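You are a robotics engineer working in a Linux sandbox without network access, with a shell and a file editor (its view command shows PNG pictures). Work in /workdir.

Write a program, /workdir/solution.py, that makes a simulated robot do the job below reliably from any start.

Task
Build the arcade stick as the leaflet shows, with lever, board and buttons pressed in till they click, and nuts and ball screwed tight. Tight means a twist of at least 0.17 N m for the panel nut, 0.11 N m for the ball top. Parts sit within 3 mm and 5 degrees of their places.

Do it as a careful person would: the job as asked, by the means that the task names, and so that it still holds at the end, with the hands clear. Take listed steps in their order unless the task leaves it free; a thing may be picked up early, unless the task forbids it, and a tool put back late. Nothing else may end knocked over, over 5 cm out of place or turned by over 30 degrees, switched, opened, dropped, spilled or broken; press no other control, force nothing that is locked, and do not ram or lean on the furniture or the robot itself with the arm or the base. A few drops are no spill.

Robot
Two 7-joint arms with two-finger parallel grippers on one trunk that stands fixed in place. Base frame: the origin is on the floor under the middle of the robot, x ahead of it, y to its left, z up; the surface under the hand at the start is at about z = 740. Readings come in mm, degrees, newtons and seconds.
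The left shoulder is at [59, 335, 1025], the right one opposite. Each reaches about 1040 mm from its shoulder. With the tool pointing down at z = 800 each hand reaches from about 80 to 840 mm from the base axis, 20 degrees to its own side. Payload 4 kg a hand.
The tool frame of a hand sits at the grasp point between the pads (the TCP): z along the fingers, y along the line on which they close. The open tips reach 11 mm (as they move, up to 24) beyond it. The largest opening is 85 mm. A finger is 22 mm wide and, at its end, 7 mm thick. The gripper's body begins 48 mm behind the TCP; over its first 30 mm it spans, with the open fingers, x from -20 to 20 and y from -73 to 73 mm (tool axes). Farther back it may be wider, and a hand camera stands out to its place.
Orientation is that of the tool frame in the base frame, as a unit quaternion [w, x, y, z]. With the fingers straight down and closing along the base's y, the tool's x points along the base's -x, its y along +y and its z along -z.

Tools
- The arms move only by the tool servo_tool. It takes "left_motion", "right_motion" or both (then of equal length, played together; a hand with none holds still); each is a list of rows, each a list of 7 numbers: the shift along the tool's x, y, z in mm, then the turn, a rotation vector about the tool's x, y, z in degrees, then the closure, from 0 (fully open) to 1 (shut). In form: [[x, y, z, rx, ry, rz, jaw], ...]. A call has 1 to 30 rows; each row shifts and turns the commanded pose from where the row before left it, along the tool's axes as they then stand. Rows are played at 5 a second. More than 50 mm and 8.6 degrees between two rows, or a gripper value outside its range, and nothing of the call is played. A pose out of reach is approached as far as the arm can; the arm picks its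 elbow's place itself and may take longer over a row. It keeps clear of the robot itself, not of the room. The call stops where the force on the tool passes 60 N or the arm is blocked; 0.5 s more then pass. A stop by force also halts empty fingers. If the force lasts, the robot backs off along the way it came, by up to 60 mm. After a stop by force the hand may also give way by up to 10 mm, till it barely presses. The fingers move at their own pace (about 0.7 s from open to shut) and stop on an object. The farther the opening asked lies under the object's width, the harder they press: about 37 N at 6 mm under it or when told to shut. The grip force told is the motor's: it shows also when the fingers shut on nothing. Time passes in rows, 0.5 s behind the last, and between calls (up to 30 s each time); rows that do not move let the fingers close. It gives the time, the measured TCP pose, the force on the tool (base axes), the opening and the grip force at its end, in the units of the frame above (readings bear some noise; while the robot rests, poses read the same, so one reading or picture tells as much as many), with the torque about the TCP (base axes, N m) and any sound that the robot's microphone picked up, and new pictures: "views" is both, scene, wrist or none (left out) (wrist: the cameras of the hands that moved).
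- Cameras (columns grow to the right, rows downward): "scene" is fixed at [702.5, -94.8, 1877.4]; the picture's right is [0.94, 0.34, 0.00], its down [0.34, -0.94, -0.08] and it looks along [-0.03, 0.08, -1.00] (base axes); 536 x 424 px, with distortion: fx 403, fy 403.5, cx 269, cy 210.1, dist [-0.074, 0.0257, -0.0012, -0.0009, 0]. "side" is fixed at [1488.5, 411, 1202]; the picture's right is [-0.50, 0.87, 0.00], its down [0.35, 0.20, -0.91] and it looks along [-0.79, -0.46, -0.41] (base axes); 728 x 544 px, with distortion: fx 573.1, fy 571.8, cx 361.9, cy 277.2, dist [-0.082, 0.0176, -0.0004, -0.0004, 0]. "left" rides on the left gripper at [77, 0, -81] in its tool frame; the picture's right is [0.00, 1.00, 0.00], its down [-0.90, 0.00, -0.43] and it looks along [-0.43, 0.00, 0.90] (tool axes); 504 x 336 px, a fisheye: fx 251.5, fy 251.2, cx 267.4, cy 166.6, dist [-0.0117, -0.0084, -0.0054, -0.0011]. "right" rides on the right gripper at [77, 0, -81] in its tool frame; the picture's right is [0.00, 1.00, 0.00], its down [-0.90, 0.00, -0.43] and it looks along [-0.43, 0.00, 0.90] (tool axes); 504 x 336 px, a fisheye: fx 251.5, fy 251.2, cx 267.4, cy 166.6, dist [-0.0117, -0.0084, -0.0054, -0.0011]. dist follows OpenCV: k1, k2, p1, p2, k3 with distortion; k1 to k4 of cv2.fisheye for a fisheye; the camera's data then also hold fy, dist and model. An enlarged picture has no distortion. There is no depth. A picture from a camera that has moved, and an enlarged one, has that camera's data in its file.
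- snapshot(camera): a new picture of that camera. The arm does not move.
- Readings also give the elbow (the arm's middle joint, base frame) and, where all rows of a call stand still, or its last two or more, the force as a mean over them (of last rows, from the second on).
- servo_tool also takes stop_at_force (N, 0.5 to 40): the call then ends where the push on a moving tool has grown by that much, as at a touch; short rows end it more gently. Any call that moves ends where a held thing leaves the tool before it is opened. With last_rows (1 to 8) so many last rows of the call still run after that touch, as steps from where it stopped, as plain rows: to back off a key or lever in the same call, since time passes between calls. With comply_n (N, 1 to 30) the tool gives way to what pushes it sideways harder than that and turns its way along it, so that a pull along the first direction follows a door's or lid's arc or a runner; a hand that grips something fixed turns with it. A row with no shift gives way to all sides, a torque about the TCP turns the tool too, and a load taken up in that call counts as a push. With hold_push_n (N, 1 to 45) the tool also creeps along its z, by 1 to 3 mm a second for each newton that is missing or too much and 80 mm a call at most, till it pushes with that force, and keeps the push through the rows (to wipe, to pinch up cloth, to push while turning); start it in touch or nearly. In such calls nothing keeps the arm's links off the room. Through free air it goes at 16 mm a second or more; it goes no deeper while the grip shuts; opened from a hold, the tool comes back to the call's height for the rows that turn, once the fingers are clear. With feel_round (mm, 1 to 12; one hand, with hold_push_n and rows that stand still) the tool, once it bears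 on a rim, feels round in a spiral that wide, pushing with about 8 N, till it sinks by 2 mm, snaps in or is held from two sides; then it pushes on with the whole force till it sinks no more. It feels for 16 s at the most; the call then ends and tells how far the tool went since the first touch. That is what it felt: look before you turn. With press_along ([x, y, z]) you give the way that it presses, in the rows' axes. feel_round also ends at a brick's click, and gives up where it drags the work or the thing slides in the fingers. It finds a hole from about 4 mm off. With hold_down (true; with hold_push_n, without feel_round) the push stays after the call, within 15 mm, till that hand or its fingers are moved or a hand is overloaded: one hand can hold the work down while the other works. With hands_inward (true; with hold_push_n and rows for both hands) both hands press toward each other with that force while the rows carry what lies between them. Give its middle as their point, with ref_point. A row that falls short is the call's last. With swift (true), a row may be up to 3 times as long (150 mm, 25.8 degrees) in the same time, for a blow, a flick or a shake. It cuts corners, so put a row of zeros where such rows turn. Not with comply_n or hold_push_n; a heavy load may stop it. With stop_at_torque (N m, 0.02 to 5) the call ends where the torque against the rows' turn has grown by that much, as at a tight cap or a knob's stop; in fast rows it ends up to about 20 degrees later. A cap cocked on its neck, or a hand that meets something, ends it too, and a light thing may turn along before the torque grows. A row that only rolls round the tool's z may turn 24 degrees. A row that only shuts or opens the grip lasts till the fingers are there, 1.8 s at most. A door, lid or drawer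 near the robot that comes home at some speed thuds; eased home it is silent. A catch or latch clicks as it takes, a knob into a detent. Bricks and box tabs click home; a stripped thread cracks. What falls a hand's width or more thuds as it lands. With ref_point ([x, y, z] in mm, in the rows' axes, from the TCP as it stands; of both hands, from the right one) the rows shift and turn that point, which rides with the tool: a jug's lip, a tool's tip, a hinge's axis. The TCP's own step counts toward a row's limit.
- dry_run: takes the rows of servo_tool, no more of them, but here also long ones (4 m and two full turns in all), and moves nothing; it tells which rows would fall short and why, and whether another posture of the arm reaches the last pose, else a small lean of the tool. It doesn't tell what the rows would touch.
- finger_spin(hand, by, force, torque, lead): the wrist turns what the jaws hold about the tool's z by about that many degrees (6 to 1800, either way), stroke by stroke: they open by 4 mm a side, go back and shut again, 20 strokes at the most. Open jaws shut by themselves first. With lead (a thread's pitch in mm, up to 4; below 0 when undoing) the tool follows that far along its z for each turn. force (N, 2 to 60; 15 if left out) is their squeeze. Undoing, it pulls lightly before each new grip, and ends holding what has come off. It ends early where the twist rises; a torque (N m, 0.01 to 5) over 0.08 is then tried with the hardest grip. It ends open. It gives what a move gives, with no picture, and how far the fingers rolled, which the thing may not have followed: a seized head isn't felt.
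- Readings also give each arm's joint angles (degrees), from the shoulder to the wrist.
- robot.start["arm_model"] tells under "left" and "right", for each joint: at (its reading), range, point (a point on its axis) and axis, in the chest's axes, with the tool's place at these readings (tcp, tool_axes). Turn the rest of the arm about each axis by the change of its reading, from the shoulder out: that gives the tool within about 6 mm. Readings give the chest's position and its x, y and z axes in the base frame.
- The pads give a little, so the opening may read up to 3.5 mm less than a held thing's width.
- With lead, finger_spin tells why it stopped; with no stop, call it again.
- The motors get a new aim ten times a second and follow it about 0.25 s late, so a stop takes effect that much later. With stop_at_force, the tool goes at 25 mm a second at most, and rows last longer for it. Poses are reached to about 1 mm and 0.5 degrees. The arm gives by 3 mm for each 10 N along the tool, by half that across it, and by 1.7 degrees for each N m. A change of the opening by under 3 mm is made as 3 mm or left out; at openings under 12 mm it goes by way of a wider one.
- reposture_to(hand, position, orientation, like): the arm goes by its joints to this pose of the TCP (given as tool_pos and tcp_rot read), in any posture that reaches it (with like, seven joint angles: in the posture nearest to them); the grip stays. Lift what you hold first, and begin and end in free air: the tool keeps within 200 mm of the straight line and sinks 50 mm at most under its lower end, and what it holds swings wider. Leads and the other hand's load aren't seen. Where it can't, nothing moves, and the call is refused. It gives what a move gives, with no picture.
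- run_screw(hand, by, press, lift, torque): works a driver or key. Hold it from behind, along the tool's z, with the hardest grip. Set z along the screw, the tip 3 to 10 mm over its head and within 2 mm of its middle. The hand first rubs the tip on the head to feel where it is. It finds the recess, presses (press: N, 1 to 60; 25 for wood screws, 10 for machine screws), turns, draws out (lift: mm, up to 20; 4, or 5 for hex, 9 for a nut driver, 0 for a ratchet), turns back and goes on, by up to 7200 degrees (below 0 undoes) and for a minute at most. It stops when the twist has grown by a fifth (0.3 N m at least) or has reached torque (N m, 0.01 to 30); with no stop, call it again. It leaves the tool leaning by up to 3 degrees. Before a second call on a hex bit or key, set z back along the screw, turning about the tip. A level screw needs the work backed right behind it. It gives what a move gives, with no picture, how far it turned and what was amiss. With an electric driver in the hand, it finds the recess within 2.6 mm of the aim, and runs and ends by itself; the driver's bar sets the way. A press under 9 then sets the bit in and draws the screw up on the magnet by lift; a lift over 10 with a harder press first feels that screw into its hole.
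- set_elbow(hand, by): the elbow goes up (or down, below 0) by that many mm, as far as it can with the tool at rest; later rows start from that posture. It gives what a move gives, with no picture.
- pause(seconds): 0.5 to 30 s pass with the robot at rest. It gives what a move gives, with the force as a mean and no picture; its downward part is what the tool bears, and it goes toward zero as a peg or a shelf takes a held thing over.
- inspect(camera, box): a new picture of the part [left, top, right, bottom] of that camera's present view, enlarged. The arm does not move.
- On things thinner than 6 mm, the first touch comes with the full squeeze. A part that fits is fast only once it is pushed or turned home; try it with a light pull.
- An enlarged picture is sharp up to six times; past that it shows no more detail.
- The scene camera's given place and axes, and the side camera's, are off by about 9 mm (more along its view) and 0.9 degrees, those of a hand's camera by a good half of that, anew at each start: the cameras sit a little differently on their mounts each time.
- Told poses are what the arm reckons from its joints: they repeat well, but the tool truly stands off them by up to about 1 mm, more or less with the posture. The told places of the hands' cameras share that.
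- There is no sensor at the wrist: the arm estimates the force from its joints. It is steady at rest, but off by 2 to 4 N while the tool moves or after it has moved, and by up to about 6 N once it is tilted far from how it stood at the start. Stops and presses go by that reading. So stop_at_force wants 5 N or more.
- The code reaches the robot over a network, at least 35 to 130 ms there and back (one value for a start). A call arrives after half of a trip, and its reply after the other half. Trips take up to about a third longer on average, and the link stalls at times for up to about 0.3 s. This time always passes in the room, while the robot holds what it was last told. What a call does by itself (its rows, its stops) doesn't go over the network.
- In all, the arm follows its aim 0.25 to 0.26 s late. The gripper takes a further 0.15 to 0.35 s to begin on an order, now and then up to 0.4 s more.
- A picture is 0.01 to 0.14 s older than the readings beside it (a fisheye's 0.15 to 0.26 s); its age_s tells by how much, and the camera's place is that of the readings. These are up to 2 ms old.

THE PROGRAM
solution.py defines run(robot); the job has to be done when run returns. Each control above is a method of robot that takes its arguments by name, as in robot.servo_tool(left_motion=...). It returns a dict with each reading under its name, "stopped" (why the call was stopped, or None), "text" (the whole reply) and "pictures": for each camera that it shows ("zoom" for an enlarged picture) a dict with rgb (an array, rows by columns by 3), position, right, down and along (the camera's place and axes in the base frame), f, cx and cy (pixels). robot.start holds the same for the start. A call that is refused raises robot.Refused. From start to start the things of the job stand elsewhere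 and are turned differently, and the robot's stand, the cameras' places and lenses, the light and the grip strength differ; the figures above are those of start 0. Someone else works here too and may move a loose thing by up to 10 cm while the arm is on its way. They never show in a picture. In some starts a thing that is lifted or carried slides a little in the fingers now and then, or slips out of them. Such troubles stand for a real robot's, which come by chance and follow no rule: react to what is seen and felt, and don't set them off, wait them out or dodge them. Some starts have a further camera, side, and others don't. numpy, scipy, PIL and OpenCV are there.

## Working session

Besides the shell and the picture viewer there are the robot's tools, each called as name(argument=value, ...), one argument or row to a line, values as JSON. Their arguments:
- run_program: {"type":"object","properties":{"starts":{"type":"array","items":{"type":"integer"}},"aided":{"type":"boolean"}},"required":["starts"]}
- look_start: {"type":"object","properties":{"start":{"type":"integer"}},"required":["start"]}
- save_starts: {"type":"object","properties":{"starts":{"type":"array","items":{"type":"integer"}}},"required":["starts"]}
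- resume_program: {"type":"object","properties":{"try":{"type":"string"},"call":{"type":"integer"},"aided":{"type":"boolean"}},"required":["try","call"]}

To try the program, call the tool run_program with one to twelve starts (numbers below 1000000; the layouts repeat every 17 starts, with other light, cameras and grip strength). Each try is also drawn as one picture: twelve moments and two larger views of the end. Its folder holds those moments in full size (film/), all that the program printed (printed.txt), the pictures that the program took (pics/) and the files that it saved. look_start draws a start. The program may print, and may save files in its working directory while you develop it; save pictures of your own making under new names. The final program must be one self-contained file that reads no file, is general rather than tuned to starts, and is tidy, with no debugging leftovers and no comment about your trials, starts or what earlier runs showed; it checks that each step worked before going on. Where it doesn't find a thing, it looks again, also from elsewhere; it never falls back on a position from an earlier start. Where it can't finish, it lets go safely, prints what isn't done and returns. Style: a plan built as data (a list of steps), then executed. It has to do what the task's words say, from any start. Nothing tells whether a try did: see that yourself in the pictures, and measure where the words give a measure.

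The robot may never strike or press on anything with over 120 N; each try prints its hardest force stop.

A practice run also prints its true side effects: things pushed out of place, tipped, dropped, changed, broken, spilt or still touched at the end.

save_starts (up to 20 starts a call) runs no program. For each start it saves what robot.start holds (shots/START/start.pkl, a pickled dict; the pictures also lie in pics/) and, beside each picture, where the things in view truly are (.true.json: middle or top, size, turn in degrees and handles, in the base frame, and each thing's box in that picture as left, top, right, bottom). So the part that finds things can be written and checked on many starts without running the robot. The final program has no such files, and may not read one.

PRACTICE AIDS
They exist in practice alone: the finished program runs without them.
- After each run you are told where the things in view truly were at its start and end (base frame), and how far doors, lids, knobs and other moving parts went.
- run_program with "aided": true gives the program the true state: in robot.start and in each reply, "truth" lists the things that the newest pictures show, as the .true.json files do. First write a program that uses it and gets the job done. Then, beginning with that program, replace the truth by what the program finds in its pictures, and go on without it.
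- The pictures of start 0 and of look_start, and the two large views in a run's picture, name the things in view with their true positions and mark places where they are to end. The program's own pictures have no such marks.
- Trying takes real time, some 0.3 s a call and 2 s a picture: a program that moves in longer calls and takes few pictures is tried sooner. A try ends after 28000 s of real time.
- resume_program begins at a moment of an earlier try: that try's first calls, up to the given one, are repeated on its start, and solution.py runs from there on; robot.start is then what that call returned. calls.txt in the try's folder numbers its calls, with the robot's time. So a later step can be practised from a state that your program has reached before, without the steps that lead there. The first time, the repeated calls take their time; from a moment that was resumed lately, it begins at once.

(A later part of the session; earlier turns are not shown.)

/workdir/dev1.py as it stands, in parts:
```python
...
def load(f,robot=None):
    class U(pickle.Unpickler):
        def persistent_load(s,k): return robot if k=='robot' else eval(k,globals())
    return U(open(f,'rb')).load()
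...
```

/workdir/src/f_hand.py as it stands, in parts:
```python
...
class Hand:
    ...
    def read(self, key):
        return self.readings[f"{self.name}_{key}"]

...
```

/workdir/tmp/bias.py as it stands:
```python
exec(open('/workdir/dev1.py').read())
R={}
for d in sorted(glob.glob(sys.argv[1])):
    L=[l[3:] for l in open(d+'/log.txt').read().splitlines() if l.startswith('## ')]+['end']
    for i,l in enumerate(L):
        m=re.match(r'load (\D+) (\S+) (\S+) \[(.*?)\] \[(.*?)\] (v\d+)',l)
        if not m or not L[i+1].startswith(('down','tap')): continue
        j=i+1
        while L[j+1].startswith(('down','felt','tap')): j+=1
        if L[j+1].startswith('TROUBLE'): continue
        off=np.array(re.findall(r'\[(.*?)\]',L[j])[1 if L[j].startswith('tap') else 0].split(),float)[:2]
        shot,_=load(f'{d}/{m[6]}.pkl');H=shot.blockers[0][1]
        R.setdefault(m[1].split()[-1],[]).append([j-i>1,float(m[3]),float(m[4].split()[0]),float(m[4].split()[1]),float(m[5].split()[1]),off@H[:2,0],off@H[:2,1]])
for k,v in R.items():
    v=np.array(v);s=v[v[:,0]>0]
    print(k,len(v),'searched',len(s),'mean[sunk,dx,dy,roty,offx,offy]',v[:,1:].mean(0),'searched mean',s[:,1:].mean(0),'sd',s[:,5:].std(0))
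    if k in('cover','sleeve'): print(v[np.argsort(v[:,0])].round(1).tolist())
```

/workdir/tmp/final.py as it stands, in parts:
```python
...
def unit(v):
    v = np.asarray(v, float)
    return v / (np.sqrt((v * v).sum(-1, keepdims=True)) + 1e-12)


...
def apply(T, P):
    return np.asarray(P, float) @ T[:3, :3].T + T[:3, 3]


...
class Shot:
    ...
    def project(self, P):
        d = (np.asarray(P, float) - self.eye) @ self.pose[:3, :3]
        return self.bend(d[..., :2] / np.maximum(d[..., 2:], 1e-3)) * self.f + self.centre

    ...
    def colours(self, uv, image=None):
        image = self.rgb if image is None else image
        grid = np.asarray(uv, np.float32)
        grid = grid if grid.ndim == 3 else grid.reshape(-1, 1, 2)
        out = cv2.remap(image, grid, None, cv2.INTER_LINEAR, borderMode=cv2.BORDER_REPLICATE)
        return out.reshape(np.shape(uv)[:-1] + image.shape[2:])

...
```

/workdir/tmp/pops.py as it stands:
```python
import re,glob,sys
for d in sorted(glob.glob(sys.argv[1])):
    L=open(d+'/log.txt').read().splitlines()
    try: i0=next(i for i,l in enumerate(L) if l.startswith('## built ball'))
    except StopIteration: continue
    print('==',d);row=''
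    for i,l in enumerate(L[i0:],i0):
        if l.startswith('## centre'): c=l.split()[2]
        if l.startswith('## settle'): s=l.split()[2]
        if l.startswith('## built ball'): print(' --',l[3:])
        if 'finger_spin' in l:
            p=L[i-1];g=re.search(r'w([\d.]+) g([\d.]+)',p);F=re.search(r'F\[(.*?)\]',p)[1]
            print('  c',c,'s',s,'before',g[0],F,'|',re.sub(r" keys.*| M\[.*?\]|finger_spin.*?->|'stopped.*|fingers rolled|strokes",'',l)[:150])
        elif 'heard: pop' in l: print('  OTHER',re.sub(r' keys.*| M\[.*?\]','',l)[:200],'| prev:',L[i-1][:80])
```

```bash
cd /workdir && sed -n 1,240p src/d_solid.py
```

```text
# ---------------------------------------------------------------- shapes and how they are matched to pictures

class Solid:
    """Upright cylinders (x, y, r, z0, z1), boxes (low, high), a sphere, and rings and patches drawn on them."""

    def __init__(self, cylinders=(), boxes=(), sphere=None, rings=(), patches=()):
        self.cylinders = np.array(cylinders, float).reshape(-1, 5)
        self.boxes = np.array(boxes, float).reshape(-1, 2, 3)
        self.sphere, self.rings, self.patches = sphere, list(rings), list(patches)
        self.cloud = self.lines(4.0)[0] if sphere is None else sphere * unit(
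            np.array([[math.cos(2.4 * i), math.sin(2.4 * i), math.tan(math.asin(i / 100 - 0.995))] for i in range(200)]))
        self.middle = (self.cloud.min(0) + self.cloud.max(0)) / 2
        self.radius = np.linalg.norm(self.cloud - self.middle, axis=1).max()

    @staticmethod
    def ring(centre, r, step, u=X, v=Y):
        a = np.linspace(0, 2 * np.pi, max(12, int(2 * np.pi * r / step)), endpoint=False)[:, None]
        return centre + r * (np.cos(a) * u + np.sin(a) * v), np.cos(a) * v - np.sin(a) * u

    @staticmethod
    def segment(a, b, step):
        n = max(2, int(np.linalg.norm(b - a) / step))
        return a + (b - a) * (np.arange(n)[:, None] + 0.5) / n, np.tile(unit(b - a), (n, 1))

    def contours(self, rings, boxes, step):
        out = [(np.zeros((0, 3)), np.zeros((0, 3)))] + [self.ring((x, y, z), r, step) for x, y, r, z in rings]
        for box in np.array(boxes, float):
            for axis in np.flatnonzero(box[1] - box[0] > 0):
                starts = {(box[i, 0], box[j, 1], box[k, 2]) for i, j, k in np.ndindex(2, 2, 2) if (i, j, k)[axis] == 0}
                out += [self.segment(np.array(a), a + np.eye(3)[axis] * (box[1] - box[0]), step) for a in sorted(starts)]
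        return tuple(map(np.vstack, zip(*out)))

    @functools.cache
    def lines(self, step):
        """Points and directions along the edges of its cylinders and boxes."""
        return self.contours([(x, y, r, z) for x, y, r, *ends in self.cylinders for z in ends], self.boxes, step)

    @functools.cache
    def drawn(self, step):
        return self.contours(self.rings, self.patches, step)

    def distance(self, P):
        """How far each point is from the solid; below 0 inside."""
        out = np.linalg.norm(P, axis=1) - self.sphere if self.sphere else np.full(len(P), np.inf)
        excess = [np.maximum(low - P, P - high) for low, high in self.boxes]
        excess += [np.c_[np.hypot(P[:, 0] - x, P[:, 1] - y) - r, np.maximum(z0 - P[:, 2], P[:, 2] - z1)]
                   for x, y, r, z0, z1 in self.cylinders]
        for e in excess:
            out = np.minimum(out, np.linalg.norm(np.maximum(e, 0), axis=1) + np.minimum(e.max(1), 0))
        return out

    def hides(self, P, eye, grow=-0.12):
        """Whether the solid lies between the eye and each point."""
        d = eye - P + 1e-7
        blocked = np.zeros(len(P), bool)
        for low, high in self.boxes:
            a, b = (low - grow - P) / d, (high + grow - P) / d
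            blocked |= np.maximum(np.minimum(a, b).max(1), 0) < np.minimum(np.maximum(a, b).min(1), 1)
        for x, y, r, z0, z1 in self.cylinders:
            q, dd = P[:, :2] - (x, y), (d[:, :2] ** 2).sum(1)
            mid = -(q * d[:, :2]).sum(1) / dd
            half = np.sqrt(np.maximum(mid ** 2 - ((q * q).sum(1) - (r + grow) ** 2) / dd, 0))
            a, b = (z0 - grow - P[:, 2]) / d[:, 2], (z1 + grow - P[:, 2]) / d[:, 2]
            blocked |= np.maximum(np.maximum(mid - half, np.minimum(a, b)), 0) < np.minimum(mid + half, np.maximum(a, b))
        if self.sphere:
            along = np.clip(-(P * d).sum(1) / (d * d).sum(1), 0, 1)[:, None]
            blocked |= np.linalg.norm(P + along * d, axis=1) < self.sphere + grow
        return blocked

    def edges(self, eye, step):
        """The edges seen from the eye, in the solid's own frame: points, directions, and weights that favour its rim."""
        out = [self.drawn(step), self.lines(step)]
        for x, y, r, z0, z1 in self.cylinders:
            to_eye = eye - (x, y, eye[2])
            far = np.linalg.norm(to_eye)
            if far > 1.2 * r and z1 - z0 > 2.5:
                for sign in (1, -1):
                    foot = r * heading(bearing(to_eye) + sign * math.degrees(math.acos(r / far))) + (x, y, 0)
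                    out.append(self.segment(foot + z0 * Z, foot + z1 * Z, step))
        if self.sphere:
            k, u = self.sphere / np.linalg.norm(eye), unit(np.cross(eye, (0.3, 0.9, 0.01)))
            out.append(self.ring(eye * k * k, self.sphere * math.sqrt(1 - k * k), step, u, np.cross(unit(eye), u)))
        P, D = map(np.vstack, zip(*out))
        seen = ~self.hides(P, eye)
        P, D, drawn = P[seen], D[seen], (np.arange(len(P)) < len(self.drawn(step)[0]))[seen]
        side, behind = 0.5 * unit(np.cross(D, eye - P)), P + 2 * self.radius * unit(P - eye)
        inner = self.hides(np.vstack([behind + side, behind - side]), eye).reshape(2, -1).all(0)
        return P, D, np.where(inner & ~drawn, 0.3, 1.0)


def merged(parts):
    """One solid of several, each with a pose that is square to the axes."""
    cylinders, boxes, rings, patches = [], [], [], []
    for solid, T in parts:
        cylinders += [(*apply(T, (x, y, 0))[:2], r, *(np.array(ends) + T[2, 3])) for x, y, r, *ends in solid.cylinders]
        rings += [(*apply(T, (x, y, 0))[:2], r, z + T[2, 3]) for x, y, r, z in solid.rings]
        cylinders += [(*T[:2, 3], solid.sphere, T[2, 3] - solid.sphere, T[2, 3] + solid.sphere)] if solid.sphere else []
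        boxes += [np.sort(apply(T, corners), 0).round(3) for corners in solid.boxes]
        patches += [np.sort(apply(T, corners), 0).round(3) for corners in solid.patches]
    return Solid(cylinders, boxes, None, rings, patches)


def outline(shot, solid, T, step=None):
    """Where a solid's visible edges fall in a picture: points in space, pixels, normals and weights."""
    if step is None:
        step = max(3.0 / shot.scale(apply(T, solid.middle)), solid.radius / 100)
        step = 2.0 ** round(math.log2(step))
    P, D, weight = solid.edges(apply(inverse(T), shot.eye), step)
    P, D = apply(T, P), D @ T[:3, :3].T
    uv = shot.project(P)
    along = shot.project(P + 0.2 * D) - uv
    size = np.linalg.norm(along, axis=1)
    keep = size > 0.25 * (np.percentile(size, 80) if len(size) else 0)
    for blocker, place in shot.blockers:
        back = inverse(place)
        keep &= ~blocker.hides(apply(back, P), apply(back, shot.eye), 0.8)
    return P[keep], uv[keep], unit(along[keep])[:, ::-1] * (1, -1), weight[keep]


def silhouette(shot, solid, T, grow=0.0):
    mask = np.zeros(shot.hidden.shape, np.uint8)
    hull = cv2.convexHull(np.clip(shot.project(apply(T, solid.cloud)), -3000, 3000).round().astype(np.int32))
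    cv2.fillConvexPoly(mask, hull, 1)
    width = int(round(2 * abs(grow) * shot.scale(apply(T, solid.middle))))
    if width:
        cv2.polylines(mask, [hull], True, int(grow > 0), min(width, 200))
    return mask


def doubled(normal):
    return np.c_[normal[:, 0] ** 2 - normal[:, 1] ** 2, 2 * normal[:, 0] * normal[:, 1]]


def edge_field(shot, blur):
    """Per pixel, with a blank border: how clearly an edge runs there, as a vector at twice its normal's angle."""
    if blur not in shot.fields:
        image = cv2.GaussianBlur(shot.tone, (0, 0), math.sqrt(blur ** 2 - 0.5))
        gx, gy = (cv2.Sobel(image, cv2.CV_32F, *k, scale=0.125) for k in ((1, 0), (0, 1)))
        xx, yy, xy = (cv2.transform(a * b, np.ones((1, 3))) for a, b in ((gx, gx), (gy, gy), (gx, gy)))
        field = np.dstack([xx - yy, 2 * xy]) * ((shot.hidden == 0) / (xx + yy + np.float32(1.2 / blur ** 1.4)))[..., None]
        shot.fields[blur] = np.pad(field, ((1, 1), (1, 1), (0, 0)))
    return shot.fields[blur]


def search(shot, solid, poses, reach, slide=(X, Y)):
    """Tries each pose slid by up to reach mm; gives (score, pose) pairs, the best first."""
    found = []
    for T in poses:
        middle = apply(T, solid.middle)
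        _, uv, normal, weight = outline(shot, solid, T)
        span = int(reach * shot.scale(middle)) + 1
        keep = np.flatnonzero(((uv > -span) & (uv < shot.size + span)).all(1))
        if len(keep) < 8:
            continue
        keep = keep[np.linspace(0, len(keep) - 1, min(len(keep), 200)).astype(int)]
        uv, wanted = uv[keep], doubled(normal[keep]) * weight[keep, None] / weight[keep].sum()
        soft = 1.0 if span < 16 else 2.0 if span < 40 else 4.0
        stride = max(int(soft), span // 80)
        offsets = np.arange(-(span // stride), span // stride + 1) * stride
        field = edge_field(shot, soft)
        cols = np.clip(uv[:, :1].round().astype(int) + offsets, -1, shot.size[0]) + 1
        rows = np.clip(uv[:, 1:].round().astype(int) + offsets, -1, shot.size[1]) + 1
        patch = field.reshape(-1, 2).take(rows[:, :, None] * field.shape[1] + cols[:, None, :], axis=0)
        score = (patch.reshape(len(uv), -1, 2) @ np.float32(wanted)[..., None]).sum(0).reshape(len(offsets), -1)
        score[np.hypot(offsets[:, None], offsets) > span] = -1
        i, j = np.unravel_index(score.argmax(), score.shape)
        ray = shot.rays(shot.project(middle) + (offsets[j], offsets[i]))
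        up = np.cross(*slide)
        found.append((float(score[i, j]), shifted(T, shot.eye + ray * ((middle - shot.eye) @ up) / (ray @ up) - middle)))
    return sorted(found, key=lambda pair: -pair[0])


def agreement(shot, solid, T):
    """How well the picture's edges run along the solid's visible outline: 0 by chance, 1 at best."""
    _, uv, normal, weight = outline(shot, solid, T)
    shown = shot.shows(uv)
    if shown.sum() < np.clip(0.25 * len(uv), 10, 80):
        return 0.0
    field = shot.colours(uv[shown] + 1, edge_field(shot, 1.0))
    return float(np.average((field * doubled(normal[shown])).sum(1), weights=weight[shown]))


def edge_offsets(shot, uv, normal, span):
    """For each outline point, the distance along its normal to the nearest clear edge, and its strength."""
    s = np.arange(-span - 1.5, span + 1.6, 0.5)
    across = normal[:, None, ::-1] * (1, -1)
    line = uv[:, None] + s[:, None] * normal[:, None]
    profile = sum(shot.colours(line + k * across, shot.tone) for k in (-1.2, 0, 1.2)) / 3
    slope = np.linalg.norm(profile[:, 2:] - profile[:, :-2], axis=2)
    before, here, after, s = slope[:, :-2], slope[:, 1:-1], slope[:, 2:], s[2:-2]
    merit = np.where((here >= before) & (here > after), here / (here + 3) * np.exp(-0.5 * (s / span) ** 2), 0)
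    rows, k = np.arange(len(uv)), merit.argmax(1)
    a, b, c = before[rows, k], here[rows, k], after[rows, k]
    offset = s[k] + 0.25 * (a - c) / np.minimum(a - 2 * b + c, -1e-6)
    usable = (merit[rows, k] > 0) & shot.shows(line[:, 0]) & shot.shows(line[:, -1])
    return np.where(usable, offset, 0), usable * b * b / (b * b + 2.0)


def refine(shots, solid, T, freedom, axes=np.eye(3), pivot=None, spans=(4, 3, 2, 2, 1.5)):
    """Fits a pose to the edges in the pictures.

    freedom: how far it may plausibly shift (mm) and turn (degrees) along the given axes.
    """
    start, centre = T, apply(T, solid.middle) if pivot is None else pivot
    freedom, total = np.asarray(freedom, float), np.zeros(6)

    def moved(p):
        return shifted(turned(start, axes @ p[3:], centre), axes @ p[:3])

    for span in spans:
        rows, offsets, weights = [], [], []
        for shot in shots:
            P, uv, normal, _ = outline(shot, solid, T)
            if not len(P):
                continue
            offset, weight = edge_offsets(shot, uv, normal, span)
            shifts = [axes[:, k] for k in range(3)] + [np.radians(np.cross(axes[:, k], P - centre)) for k in range(3)]
            rows.append(np.column_stack([((shot.project(P + 0.1 * d) - uv) * normal).sum(1) * 10 for d in shifts]))
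            offsets.append(offset)
            weights.append(weight)
        if not rows:
            return T
        J, offset, weight = np.vstack(rows) * freedom, np.concatenate(offsets), np.concatenate(weights)
        step, prior = np.zeros(6), total / np.maximum(freedom, 1e-9)
        for width in span * np.array([0.8, 0.5, 0.35, 0.3, 0.3]):
            w = weight / (1 + ((offset - J @ step) / width) ** 2) ** 2
            step = np.linalg.solve(J.T @ (w[:, None] * J) + 3 * np.eye(6), J.T @ (w * offset) - 3 * prior)
        total = total + step * freedom
        T = moved(total)
    return T


def best_fit(shot, solid, starts, freedom, **options):
    """Refines each pose and gives the best, as (agreement, pose); a close call goes to the first."""
    fits = [refine([shot], solid, T, freedom, **options) for T in starts]
    scores = [agreement(shot, solid, T) for T in fits]
    best = int(np.argmax(np.add(scores, 0.04 * (np.arange(len(fits)) == 0))))
    return scores[best], fits[best]
```

```bash
cd /workdir && python3 - <<'E'
import json,glob
seen={}
for f in glob.glob('shots/0/pics/*.true.json'):
    for t in json.load(open(f))['things']:
        seen.setdefault(t['name'],t)
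for k,t in seen.items(): print(k,{a:b for a,b in t.items() if a not in('name','box')})
E
cat tmp/zfree.py; ls runs | tail -22; ls runs/054_start108 | head -5; ls runs/054_start108 | grep -v '^v\|^s[0-9]'
```

```text
arcade stick case {'centre': [716.0, 86.0, 773.0], 'size': [260.0, 170.0, 66.0], 'yaw': 82.0, 'tilt': 0, 'foot_top_z': [740.0, 806.0]}
top panel {'centre': [988.0, 0.0, 754.0], 'size': [260.0, 170.0, 4.0], 'yaw': -180.0, 'tilt': 0, 'foot_top_z': [752.0, 756.0]}
shaft sleeve {'centre': [503.0, 50.0, 760.0], 'size': [14.0, 14.0, 41.0], 'yaw': -108.0, 'tilt': 0, 'foot_top_z': [740.0, 781.0]}
dust cover {'centre': [311.0, -90.0, 746.0], 'size': [38.0, 38.0, 12.0], 'yaw': 42.0, 'tilt': 0, 'foot_top_z': [740.0, 751.0]}
lever unit {'centre': [810.0, -151.0, 766.0], 'size': [52.0, 52.0, 88.0], 'yaw': 115.0, 'tilt': 90, 'foot_top_z': [740.0, 792.0]}
encoder board {'centre': [1046.0, -307.0, 746.0], 'size': [60.0, 34.0, 13.0], 'yaw': 132.0, 'tilt': 0, 'foot_top_z': [740.0, 753.0]}
arcade button {'centre': [361.0, -230.0, 757.0], 'size': [34.0, 34.0, 34.0], 'yaw': 89.0, 'tilt': 0, 'foot_top_z': [740.0, 774.0]}
small button {'centre': [495.0, 138.0, 753.0], 'size': [28.0, 28.0, 34.0], 'yaw': 71.0, 'tilt': 85, 'foot_top_z': [738.0, 768.0]}
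exec(open('/workdir/dev1.py').read())
import multiprocessing as mp
def free(shot,solid,T):
    ray=unit(apply(T,solid.middle)-shot.eye)
    for _ in range(2):
        s,T=max([(agreement(shot,solid,U),U) for off in (0,-2,2) for U in [refine([shot],solid,shifted(T,ray*off),[8,8,8,0,0,0])]],key=lambda p:p[0])
    return s,T
def one(d):
    R=[];L=[l[3:] for l in open(d+'/log.txt').read().splitlines() if l.startswith('## ')]+['end'];last=None
    for i,l in enumerate(L):
        m=re.match(r'(load|locate) (\D+) (\S+) .* (v\d+)',l)
        if not m or m[2] in('case','panel') or float(m[3])<.7: continue
        shot,items=load(f'{d}/{m[4]}.pkl');solid,T=items[0];H=shot.blockers[0][1]
        if H[2,2]>-.99 or T[2,2]<.9: last=None;continue
        s,U=free(shot,solid,T);k=m[2] if 'button' not in m[2] or 'small' in m[2] else 'button'
        top=Z*solid.cloud[:,2].max()*(solid.sphere is None)
        if m[1]=='locate': last=(k,shot,T,U,H)
        elif last and last[0]==k:
            _,s0,T0,U0,H0=last;kind=[t.kind for t in kit() if t.name==m[2]][0];g=kind.grips[0]
            G=backed(frame(H0[:3,:3],apply(T0,g.point)),tip(g.width)-g.bite)
            e0,p0=apply(inverse(G),s0.eye),apply(inverse(G)@U0,top);e1,p1=apply(inverse(H),shot.eye),apply(inverse(H)@U,top)
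            nom=apply(inverse(G)@T0,top)
            a0,a1=(p0-e0)[0]/(p0-e0)[2],(p1-e1)[0]/(p1-e1)[2]
            z=(e1[0]-a1*e1[2]-e0[0]+a0*e0[2])/(a0-a1)
            R.append((k,[nom[2]-p0[2],nom[2]-p1[2],nom[2]-z]));last=None
    return R
if __name__=='__main__':
    R={}
    with mp.get_context('fork').Pool(2) as p:
        for r in p.map(one,sorted(glob.glob(sys.argv[1]))):
            for k,v in r: R.setdefault(k,[]).append(v)
    print('seems higher by: [size@hover, size@grip, triangulated]')
    for k,v in R.items(): print(k,len(v),np.median(v,0),np.std(v,0))
047_start45
048_start45
049_start45
050_start100
050_start101
050_start102
050_start103
051_start103
052_start103
053_start104
053_start105
053_start106
053_start107
054_start108
054_start109
054_start110
054_start111
054_start112
054_start113
054_start114
054_start115
054_start116
calls.txt
film
film.png
log.txt
pics
calls.txt
film
film.png
log.txt
pics
printed.txt
solution.py
```

```bash
cd /workdir && export OMP_NUM_THREADS=1 OPENBLAS_NUM_THREADS=1; python3 tmp/bias.py 'runs/05[034]_*' | cut -c1-700; python3 tmp/zfree.py 'runs/05[034]_*'
```

```text
lever 17 searched 10 mean[sunk,dx,dy,roty,offx,offy] [-0.37 -0.43 -0.13 -0.1  -0.94  0.56] searched mean [ 0.1  -0.43 -0.07 -0.17 -1.15  1.09] sd [0.85 3.07]
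board 16 searched 10 mean[sunk,dx,dy,roty,offx,offy] [-1.57 -0.3  -0.1  -0.49 -1.61  0.54] searched mean [-1.94 -0.28 -0.08 -0.35 -2.17  0.91] sd [1.64 3.07]
panel 16 searched 7 mean[sunk,dx,dy,roty,offx,offy] [-1.55  1.96 -0.76 -1.03 -0.26  0.16] searched mean [-1.    1.91 -1.01 -1.47 -0.34  0.4 ] sd [1.46 1.43]
nut 30 searched 27 mean[sunk,dx,dy,roty,offx,offy] [-1.43 -0.93  0.01 -0.2  -3.32 -0.4 ] searched mean [-1.47 -0.97 -0.01 -0.28 -3.65 -0.44] sd [0.85 0.78]
button 147 searched 27 mean[sunk,dx,dy,roty,offx,offy] [-0.09 -0.18 -0.03  0.14 -0.73 -0.  ] searched mean [-0.33 -0.27 -0.05 -0.05 -1.91  0.14] sd [1.65 1.45]
sleeve 13 searched 13 mean[sunk,dx,dy,roty,offx,offy] [-0.85 -0.78 -0.12  0.13 -1.97 -0.49] searched mean [-0.85 -0.78 -0.12  0.13 -1.97 -0.49] sd [0.75 0.65]
[[1.0, -1.0, -1.1, 0.1, -0.2, -0.8, -0.3], [1.0, -1.2, -0.9, -0.4, -0.3, -2.5, 0.1], [1.0, -0.9, -0.7, 0.1, 1.4, -1.3, 0.1], [1.0, -0.9, -0.9, -0.0, -0.0, -2.7, -0.9], [1.0, -1.7, -1.3, -0.2, -0.0, -2.4, -1.2], [1.0, -0.6, -0.6, -0.2, 0.2, -1.1, -0.4], [1.0, -0.5, -0.6, -0.1, -0.1, -3.4, -0.5], [1.0, -1.0, -0.9, -0.1, -0.0, -2.9, -1.7], [1.0, -0.4, -0.7, -0.1, 0.8, -1.7, 0.4], [1.0, -0.4, -0.6, -0.2, -0.4, -2.0, -0.3], [1.0, -0.9, -0.7, -0.4, -0.5, -1.6, -0.5], [1.0, -0.8, -0.6, 0.0, 0.5, -1.3, 0.5], [1.0, -0.8, -0.6, -0.3, 0.4, -2.2, -1.5]]
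cover 13 searched 13 mean[sunk,dx,dy,roty,offx,offy] [-0.94 -0.6  -0.06 -1.   -1.9  -0.65] searched mean [-0.94 -0.6  -0.06 -1.   -1.9  -0.65] sd [1.1  1.44]
[[1.0, -1.3, -0.9, -0.3, -0.8, -1.6, -1.6], [1.0, -0.9, -0.8, -0.3, -1.0, -4.0, -0.8], [1.0, -0.9, -0.4, 0.1, -1.0, -2.8, -1.6], [1.0, -0.7, -0.8, -0.2, -0.8, -0.1, -0.8], [1.0, -1.2, -0.8, -0.2, -1.2, -0.8, 0.5], [1.0, -0.9, -0.1, -0.1, -1.1, -0.7, -1.3], [1.0, -1.3, -0.3, -0.2, -1.2, -2.6, -2.2], [1.0, -0.7, 0.2, -0.0, -1.7, -2.7, 0.7], [1.0, -1.3, -0.8, 0.1, -1.0, -0.7, -0.4], [1.0, -0.3, -0.7, -0.0, -0.6, -2.7, 0.8], [1.0, -1.2, -0.7, 0.3, -1.0, -1.7, 2.7], [1.0, -0.8, -0.7, -0.1, -0.8, -3.0, -1.5], [1.0, -0.9, -0.9, 0.1, -0.8, -1.4, -2.9]]
ball 27 searched 5 mean[sunk,dx,dy,roty,offx,offy] [ 0.8  -0.03 -0.08 -0.    0.02 -0.09] searched mean [ 0.39 -0.49 -0.04 -0.01 -0.35 -0.25] sd [0.36 0.45]
seems higher by: [size@hover, size@grip, triangulated]
ball 38 [-0.11 -1.26 -0.31] [1.04 0.61 1.44]
button 132 [-0.52 -0.15  0.08] [0.93 0.6  1.14]
lever 17 [0.67 0.91 0.97] [0.68 2.18 3.63]
board 16 [2.14 1.78 0.93] [0.55 1.09 2.5 ]
nut 34 [2.   1.96 1.6 ] [1.43 0.89 2.12]
sleeve 14 [-2.75  0.57  2.18] [1.64 0.68 1.3 ]
dust cover 20 [1.37 1.06 1.17] [0.45 0.4  1.44]
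small button 7 [ 0.33 -0.01  0.64] [0.47 0.73 1.17]
```

```bash
cd /workdir && grep '^##' runs/054_start108/log.txt | cut -c1-170 | sed -n '1,110p'
```

```text
## survey [] 
## calibrated left [2 0 0 0 1 1 9 3] 6 0.90 [-1.54 -1.61 0.95] [-0.37 0.  0.1 ]
## calibrated right [2 0 0 0 1 1 9 2] 6 0.66 [2.61 8.97 2.63] [-0.29 -0.09 -0.03]
## survey [] 
## checkpoint s1 81
## case ('left', array([-80., 60.]), np.float64(59.99999999999999)) ['sleeve', 'small button', 'blue button']
## stage sleeve right 14 [ 0. 0. -1.] [ 0. 0. -1.] [325. 120. 740.]
## locate sleeve 0.95 [1.66 0.97 0. ] 0.00 v001
## took sleeve 13.30 14
## load sleeve 0.88 -0.00 [-0.45 0.05 -0. ] [ 0.03 0.41 -0. ] v002
## stage small button right 28 [ 0. 0. -1.] [-0. -0. -1.] [250.33 158.47 751.59]
## locate small button 0.69 [ 2.35 -1.09 0. ] 2.01 v003
## took small button 27.60 28
## load small button 0.64 0.23 [ 0.18 0.06 -0.1 ] [-0.04 0.85 0.01] v004
## stage blue button left 34 [ 0. 0. -1.] [ 0. 0. -1.] [ 280. -105. 740.]
## locate blue button 0.89 [-0.47 -0.83 0. ] 0.00 v005
## took blue button 33.50 34
## load blue button 0.86 -0.78 [-0.45 0.12 0.1 ] [-0.18 0.32 -0.01] v006
## locate case 0.88 [-0.89 1.25 1.96] 0.38 v007
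## pinched case 3.90 [2.1 0. 0.2]
## locate case 0.84 [-0.06 0.55 1.43] 0.77 v008
## checkpoint s2 152
## stage lever right 52 [ 0.4 -0.08 -0.91] [ 0.2  0.35 -0.91] [558.  261.89 766. ]
## locate lever 0.82 [-2.28 3.71 0. ] 0.47 v009
## took lever 52.00 52
## load lever 0.72 -0.94 [-0.  -0.24 0.03] [ 0.58 0.75 -0.08] v010
## stage lever left 52 [-0.23 -0.41 -0.88] [-0.44 -0.76 -0.47] [280. 285. 740.]
## locate lever 0.78 [ 0.59 -0.21 0. ] 0.35 v011
## took lever 52.00 52
## load lever 0.86 -0.89 [-0.57 0.19 0.24] [-0.65 10.13 0.14] v012
## locate lever 0.79 [0.25 1.43 0. ] 0.71 v013
## took lever 52.00 52
## locate case 0.76 [0.92 2.69 1.18] 0.30 v014
## seat 0.86 [ 0.2 -0.47 0. ] [559.27 54.97] 54.81 v015
## load lever 0.81 -1.79 [-0.78 -0.08 0. ] [-0.1  0.26 0.03] v016
## down 6.70 [0.59 0.12]
## felt 1.20 [-1.31 -1.48]
## touch [0.36 0.31 1.9 ]
## pressed [-3.9 -2.5 23.6] [-0.04 0.31 0.5 ] ['snap']
## checkpoint s3 231
## stage board right 34 [ 0.83 0.14 -0.54] [ 0.84 -0.  -0.54] [580. 300. 740.]
## locate board 0.86 [-3.73 3.39 0. ] 0.34 v017
## took board 34.10 34
## load board 0.91 -2.39 [0.29 0.13 0.11] [-0.18 0.56 -0.02] v018
## locate board 0.84 [0.7 0.65 0. ] 0.73 v019
## took board 34.10 34
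## locate case 0.76 [ 0.17 -1.87 1.87] 0.63 v020
## seat 0.73 [ 0.24 -0.3  0. ] [559.68 52.81] 54.18 v021
## load board 0.74 -2.11 [-0.73 -0.04 0. ] [-0.34 1.11 0.59] v022
## down 5.72 [-0.56 -0.36]
## felt 1.19 [-3.66 -0.16]
## touch [ 0.06 -1.09 1.21]
## pressed [-2.4 0.6 19.3] [ 0.56 -0.99 -0.09] ['snap']
## checkpoint s4 287
## locate case 0.81 [-2.29 0.9  0.91] 0.56 v023
## locate panel 0.95 [-4.31 1.79 4.06] 0.43 v024
## took panel 9.60 10
## load panel 0.91 -2.59 [ 2.78 -0.88 -2.3 ] [-0.33 -0.29 0.12] v025
## down 3.25 [0.56 0.59]
## locate case 0.91 [-1.21 -0.78 3.45] 0.06 v026
## checkpoint s5 314
## locate nut 0.93 [ 1.06 -1.02 0. ] 0.00 v027
## took nut 23.10 25.60
## locate case 0.89 [ 2.57 -1.57 2.83] 0.08 v028
## seat 0.77 [-0.86 -0.1  0. ] [557.89 51.25] 53.64 v029
## load nut 0.76 -1.01 [-0.75 0.05 0. ] [-0.07 -0.87 -0. ] v030
## down 12.19 [ 0.18 -0.11]
## felt 5.79 [-0.72 3.99]
## spun 900.00  []
## spun 900.00  []
## spun 372.00 the twist at the wrist rose to the torque asked for []
## checkpoint s6 344
## locate nut 0.93 [2.85 2.77 0. ] 0.00 v031
## took nut 23.10 25.60
## locate case 0.91 [-0.92 2.  4.61] 0.45 v032
## seat 0.93 [-0.66 -0.57 0. ] [556.31 52.68] 53.19 v033
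## load nut 0.79 -1.92 [-1.47 0.05 -0. ] [-0.05 -0.44 -0. ] v034
## down 11.89 [0.02 0.06]
## felt 5.69 [-3.68 3.76]
## spun 900.00  []
## spun 900.00  []
## spun 363.00 the twist at the wrist rose to the torque asked for []
## checkpoint s7 374
## locate red button 0.92 [-0.07 -1.59 0. ] 0.00 v035
## took red button 33.30 34
## locate case 0.88 [2.1 0.37 3.73] 0.22 v036
## seat 0.70 [-0.49 0.05 0. ] [557.92 53.09] 53.42 v037
## load red button 0.83 -0.61 [-0.1  0.09 0. ] [-0.17 0.5  0. ] v038
## down 26.00 [0.32 0.18]
## felt 3.50 [-0.68 1.08]
## touch [ 0.58 -0.14 2.67]
## pressed [-3.1 3. 20.5] [0.68 0.26 1.17] ['snap']
## checkpoint s8 406
## locate red button 0.92 [-0.62 -1.91 0. ] 0.00 v039
## took red button 33.50 34
## locate case 0.91 [0.17 0.15 3.67] 0.03 v040
## seat 0.88 [ 0.  -0.11 0. ] [558.09 53.13] 53.45 v041
## load red button 0.84 -0.05 [-0.02 -0.08 -0. ] [ 0.05 -0.07 -0. ] v042
## down 25.50 [-0.09 0.45]
## felt 4.00 [-0.99 0.35]
## touch [-0.43 -0.44 2.77]
## pressed [-7.4 2.3 29.8] [-0.93 -0.24 1.37] ['snap']
## checkpoint s9 439
## locate yellow button 0.93 [ 1.8 -0.91 0. ] 0.00 v043
## took yellow button 33.50 34
## locate case 0.89 [-1.11 1.67 3.08] 0.32 v044
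## seat 0.89 [0.49 0.25 0. ] [557.47 55.05] 53.13 v045
## load yellow button 0.78 -1.06 [-0.71 0.04 -0. ] [ 0.03 0.24 -0. ] v046
## down 11.40 [-0.79 -0.3 ]
## touch [-0.01 0.38 2.67]
```

```bash
cd /workdir && cat > tmp/side.py <<'E'
exec(open('/workdir/dev1.py').read())
out=[]
for d in sorted(glob.glob('runs/05[34]_*')):
    for l in open(d+'/log.txt'):
        m=re.match(r'## (locate|load) small button (\S+) .* (v\d+)',l)
        if m and float(m[2])>.72:
            shot,items=load(f'{d}/{m[3]}.pkl');solid,T=items[0]
            ray=unit(apply(T,solid.middle)-shot.eye)
            out.append((abs(ray@T[:3,2]),d,m[3],shot,items))
out.sort(key=lambda o:o[0]);ims=[]
for c,d,n,shot,items in out[:6]:
    solid,T=items[0];a=T[:3,2];ray=unit(apply(T,solid.middle)-shot.eye);u=unit(np.cross(a,ray))
    zz,xx=np.meshgrid(np.arange(-5,40,.1),np.arange(-18,18,.1))
    P=T[:3,3]+zz[...,None]*a+xx[...,None]*u
    im=shot.colours(shot.project(P),shot.rgb).clip(0,255).astype(np.uint8)[...,::-1].copy()
    for z in (0,27,29.7,34): x=int((z+5)*10);im[:25,x]=(0,0,255);im[-25:,x]=(0,0,255)
    ims.append(im);print(c,d,n)
cv2.imwrite('tmp/side.png',np.vstack([np.hstack(ims[:3]),np.hstack(ims[3:])]))
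E
python3 tmp/side.py
```

```text
0.38574526528704295 runs/053_start105 v066
0.3868119524942385 runs/053_start105 v076
0.39531606375644224 runs/054_start110 v070
0.4577121191498095 runs/054_start110 v069
0.46149895843232 runs/053_start105 v075
0.46713429137258217 runs/054_start115 v064
```

View /workdir/tmp/side.png

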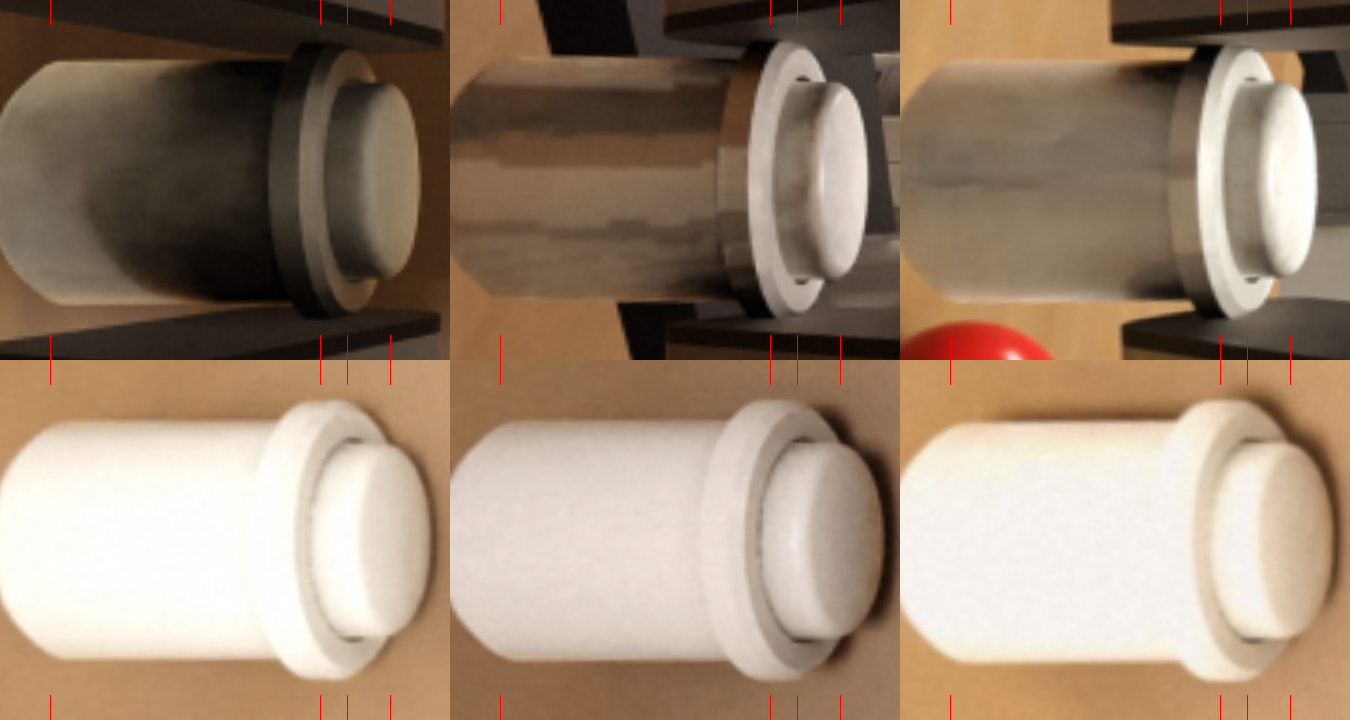

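```bash
cd /workdir && python3 tmp/pops.py 'runs/05[034]_*' | cut -c1-260; grep -n 'checkpoint s1[6-9]' runs/054_start115/log.txt; awk '/## centre/{c++} c>=1 && c<=4' runs/054_start115/log.txt | cut -c1-230 | head -60
```

```text
== runs/050_start100
 -- built ball 0.93 [0.05 0.31 3.19] [] v099
 -- built ball 0.97 [-0.23 0.38 -0.31] [] v100
 -- built ball 0.97 [-0.25 0.4 -0.67] [] v101
 -- built ball 0.96 [-0.14 0.39 -0.63] [] v102
 -- built ball 0.96 [-0.06 0.49 -0.48] [] v103
 -- built ball 0.97 [-0.14 0.48 -0.43] [] v104
805:## checkpoint s16 645
868:## checkpoint s17 695
903:## checkpoint s18 721
1330:## checkpoint s19 1049
## centre 0.79 [-0.3 -0.86 -0.2 ] v127
## settle 0.79
1156 t2705.2 servo_tool left=3r[0.0,0.4,0.0,0.0,0.0,0.0]j0.42 -> l [641.8,232.4,860.1] F[0.1,-1.1,-1.6] M[0.1,-0.02,-0.01] w49.3 g0.0  
## settle 0.57
1157 t2706.4 servo_tool left=3r[0.0,0.3,0.0,0.0,0.0,0.0]j0.42 -> l [641.5,232.4,860.1] F[0.1,-0.7,1.2] M[-0.03,0.04,-0.01] w49.3 g0.0  
## settle 0.34
1158 t2707.6 servo_tool left=3r[0.0,0.2,0.0,0.0,0.0,0.0]j0.42 -> l [641.1,232.4,860.2] F[1.1,-0.5,-0.2] M[-0.04,0.11,-0.04] w49.3 g0.1  
## settle 0.04
1159 t2708.8 servo_tool left=1r[0.0,0.0,0.0,0.0,0.0,0.0]j0.60 -> l [641.2,232.5,860.2] F[0.6,-0.5,0.4] M[-0.01,-0.01,-0.05] w33.9 g0.1  
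1160 t2712.9 finger_spin by=55 lead=1.0 torque=0.2 force=3 -> l [641.4,232.8,860.2] F[0.6,-0.2,-0.9] M[-0.16,-0.01,-0.06] w33.9 g42.2 STOP it has come off its thread and is still held ['heard: pop', 'fingers rolled: 28.0', 'stroke
## spun 28.00 it has come off its thread and is still held ['pop']
1161 t2714.1 servo_tool left=1r[0.0,0.0,0.0,0.0,0.0,0.0]j0.42 -> l [641.4,232.8,860.2] F[0.4,-0.3,-0.8] M[-0.17,-0.01,-0.05] w49.3 g0.1  
1162 t2715.9 servo_tool left=6r[0.0,0.0,0.0,0.0,0.0,0.0]j0.42 -> l [641.4,232.8,860.2] F[0.4,-0.3,-0.9] M[-0.18,-0.02,-0.05] w49.3 g0.0  
1163 t2717.1 servo_tool left=1r[0.0,0.0,0.0,0.0,0.0,0.0]j0.53 -> l [641.4,232.8,860.2] F[0.3,-0.3,-0.9] M[-0.17,-0.03,-0.05] w40.0 g0.1  
1164 t2718.8 servo_tool left=4r[0.0,0.0,0.0,-0.0,-0.0,83.0]j0.53 -> l [641.6,233.1,860.7] F[1.1,-1.7,0.3] M[0.12,0.21,-0.2] w40.0 g0.1  
1165 t2719.8 servo_tool left=2r[0.0,-0.0,1.4,0.1,0.2,0.0]j0.53 -> l [641.0,232.2,859.0] F[1.4,0.5,-0.3] M[-0.12,0.26,-0.14] w40.0 g0.1  
1166 t2721.0 servo_tool left=1r[0.0,0.0,0.0,0.0,0.0,0.0]j0.65 -> l [641.0,232.3,859.1] F[1.4,1.2,1.3] M[-0.29,0.22,-0.1] w34.7 g20.6  
1167 t2722.5 servo_tool left=4r[0.0,0.0,0.0,0.0,0.0,-80.0]j0.65 -> l [641.8,231.9,859.7] F[1.0,0.1,1.8] M[-0.25,-0.1,-0.01] w34.7 g20.0  
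## stroke -0.25 -1.00 20.00 [641.4 232.8 858.8] ['pop']
1168 t2723.3 servo_tool left=1r[0.0,-0.1,0.0,0.0,0.0,0.0]j0.65 -> l [641.6,232.2,859.7] F[2.1,-0.5,3.7] M[-0.3,0.13,-0.05] w34.7 g20.1  
1169 t2724.8 servo_tool left=4r[0.0,0.0,0.0,-0.0,0.0,-80.0]j0.65 -> l [641.5,232.7,860.7] F[0.4,-1.6,5.8] M[-0.13,0.18,0.06] w34.7 g20.1  
## stroke 0.12 1.60 20.10 [641.52 232.82 858.8 ] ['pop']
1170 t2725.7 servo_tool left=1r[0.0,0.1,-0.0,0.0,0.0,0.0]j0.65 -> l [641.6,232.9,860.7] F[0.3,-2.1,6.5] M[-0.11,0.18,0.03] w34.7 g20.2  
1171 t2727.6 servo_tool left=4r[0.0,0.0,0.0,-0.0,-0.0,-80.0]j0.65 -> l [641.8,232.7,860.9] F[2.4,0.3,3.2] M[-0.16,0.4,-0.12] w34.7 g20.8  
## stroke 0.28 2.30 20.80 [641.52 232.76 858.8 ] ['pop']
1172 t2728.4 servo_tool left=1r[-0.0,0.1,0.0,0.0,0.0,0.0]j0.65 -> l [641.7,232.8,860.9] F[2.3,0.3,2.8] M[-0.16,0.39,-0.12] w34.7 g20.2  
1173 t2730.4 servo_tool left=4r[0.0,0.0,0.0,0.0,-0.0,-80.0]j0.65 -> l [641.0,232.8,861.1] F[1.1,-3.4,3.5] M[-0.08,0.18,-0.02] w34.7 g20.1  
## stroke -0.17 -2.79 20.10 [641.66 232.73 858.8 ] ['pop']
1174 t2731.2 servo_tool left=1r[0.0,-0.1,0.0,0.0,0.0,0.0]j0.65 -> l [641.0,232.8,861.1] F[1.0,-3.2,3.5] M[-0.09,0.18,-0.02] w34.7 g20.3  
1175 t2732.8 servo_tool left=1r[0.0,0.0,0.0,0.0,0.0,0.0]j0.53 -> l [641.0,233.3,861.2] F[1.2,-1.2,0.0] M[-0.1,0.13,0.02] w40.0 g0.2  
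1176 t2737.4 servo_tool left=13r[0.0,0.0,0.0,0.0,0.0,288.8]j0.53 -> l [642.0,232.6,859.1] F[0.6,0.2,0.7] M[-0.23,0.13,0.01] w40.0 g0.1  
1177 t2738.4 servo_tool left=2r[-0.0,0.0,-0.9,0.0,0.0,-0.0]j0.53 -> l [641.8,232.6,859.6] F[1.0,0.1,-0.4] M[-0.28,0.17,0.04] w40.0 g0.1  
1178 t2739.6 servo_tool left=1r[0.0,0.0,0.0,0.0,0.0,0.0]j0.65 -> l [641.9,232.9,859.8] F[0.9,0.2,-0.2] M[-0.29,0.16,0.03] w34.4 g20.6  
1179 t2741.2 servo_tool left=4r[0.0,0.0,0.0,-0.0,0.0,-80.0]j0.65 -> l [641.8,232.5,860.1] F[0.0,0.3,-1.0] M[0.13,-0.17,-0.03] w34.4 g19.9  
## stroke -0.03 -0.19 19.90 [641.63 232.65 859.7 ] ['pop']
1180 t2742.0 servo_tool left=1r[0.0,-0.0,0.0,0.0,0.0,0.0]j0.65 -> l [642.0,232.5,860.2] F[-0.3,-0.2,-1.2] M[0.05,-0.1,-0.03] w34.4 g20.2  
1181 t2743.7 servo_tool left=4r[0.0,0.0,0.0,-0.0,-0.0,-80.0]j0.65 -> l [641.2,231.9,860.3] F[-0.9,-0.7,2.5] M[0.01,-0.01,0.02] w34.4 g20.2  
## stroke 0.43 0.15 20.20 [641.64 232.66 859.7 ] ['pop']
1182 t2744.5 servo_tool left=1r[-0.0,0.2,0.0,0.0,0.0,0.0]j0.65 -> l [641.4,232.3,860.3] F[-1.7,-0.2,3.0] M[-0.03,-0.15,0.02] w34.4 g20.1  
1183 t2746.4 servo_tool left=4r[0.0,0.0,0.0,0.0,-0.0,-80.0]j0.65 -> l [641.2,232.0,860.6] F[1.6,0.9,3.2] M[-0.28,0.4,-0.07] w34.4 g20.0  
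## stroke -0.68 1.81 20.00 [641.75 232.48 859.7 ] ['pop']
1184 t2747.2 servo_tool left=1r[0.0,-0.3,-0.0,0.0,0.0,0.0]j0.65 -> l [641.2,232.0,860.6] F[1.6,0.8,3.4] M[-0.29,0.4,-0.07] w34.4 g19.9  
1185 t2749.2 servo_tool left=4r[0.0,0.0,0.0,0.0,-0.0,-80.0]j0.65 -> l [641.7,232.1,860.8] F[1.3,0.3,3.3] M[-0.06,0.06,-0.16] w34.4 g19.9  
## stroke -0.30 0.06 19.90 [641.43 232.36 859.7 ] ['pop']
1186 t2750.0 servo_tool left=1r[0.0,-0.2,0.0,0.0,0.0,0.0]j0.65 -> l [641.6,232.1,860.8] F[1.3,0.2,3.4] M[-0.06,0.05,-0.16] w34.4 g19.9  
1187 t2751.5 servo_tool left=1r[0.0,0.0,0.0,0.0,0.0,0.0]j0.53 -> l [641.4,232.2,859.4] F[1.3,-1.2,0.3] M[0.11,0.0,-0.02] w40.0 g0.1  
1188 t2756.7 servo_tool left=14r[0.0,0.0,0.0,0.0,0.0,320.7]j0.53 -> l [641.8,232.4,859.4] F[1.0,-1.2,0.7] M[0.1,0.01,-0.07] w40.0 g0.1  
1189 t2757.7 servo_tool left=2r[-0.0,0.0,-0.9,0.0,0.0,-0.0]j0.53 -> l [641.5,232.1,859.8] F[1.6,1.3,0.2] M[-0.28,0.15,-0.15] w40.0 g0.0  
1190 t2758.7 servo_tool left=1r[0.0,0.0,0.0,0.0,0.0,0.0]j0.65 -> l [641.4,231.8,860.4] F[1.4,1.4,0.3] M[-0.28,0.13,-0.15] w33.6 g20.4  
1191 t2760.2 servo_tool left=4r[0.0,0.0,0.0,-0.0,0.0,-80.0]j0.65 -> l [641.7,231.4,860.8] F[0.9,-0.1,2.2] M[-0.12,0.02,0.01] w33.6 g20.1  
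## stroke 0.33 -0.63 20.10 [641.46 232.21 860.6 ] ['pop']
1192 t2761.0 servo_tool left=1r[0.0,0.2,-0.0,0.0,0.0,0.0]j0.65 -> l [641.7,231.5,860.7] F[0.6,-0.3,2.1] M[-0.16,0.02,0.01] w33.6 g20.1  
1193 t2762.6 servo_tool left=4r[0.0,0.0,0.0,-0.0,-0.0,-80.0]j0.65 -> l [641.3,231.5,861.0] F[0.1,1.3,-0.2] M[-0.05,0.03,-0.09] w33.6 g20.4  
## stroke 0.51 -1.08 20.40 [641.33 232.1 860.6 ] ['pop']
1194 t2763.3 servo_tool left=1r[0.0,0.3,0.0,0.0,0.0,0.0]j0.65 -> l [641.4,231.6,861.0] F[0.1,0.7,0.0] M[-0.1,0.03,-0.08] w33.6 g20.2  
1195 t2765.4 servo_tool left=4r[0.0,0.0,0.0,0.0,-0.0,-80.0]j0.65 -> l [641.3,231.3,861.2] F[1.0,0.3,1.8] M[-0.02,0.08,0.04] w33.6 g20.6  
## stroke -0.35 1.04 20.60 [641.46 231.88 860.6 ] ['pop']
1196 t2766.2 servo_tool left=1r[0.0,-0.2,0.0,0.0,0.0,0.0]j0.65 -> l [641.3,231.6,861.1] F[1.0,0.2,1.9] M[-0.02,0.07,0.04] w33.6 g20.6  
1197 t2768.2 servo_tool left=4r[0.0,0.0,0.0,0.0,-0.0,-80.0]j0.65 -> l [641.7,231.8,861.3] F[0.9,-0.1,5.0] M[0.05,0.23,0.03] w33.6 g20.5  
## stroke -0.09 -0.25 20.50 [641.29 231.82 860.6 ] ['pop']Traceback (most recent call last):
  File "/workdir/tmp/pops.py", line 13, in <module>
    print('  c',c,'s',s,'before',g[0],F,'|',re.sub(r" keys.*| M\[.*?\]|finger_spin.*?->|'stopped.*|fingers rolled|strokes",'',l)[:150])
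                ^
NameError: name 'c' is not defined
```

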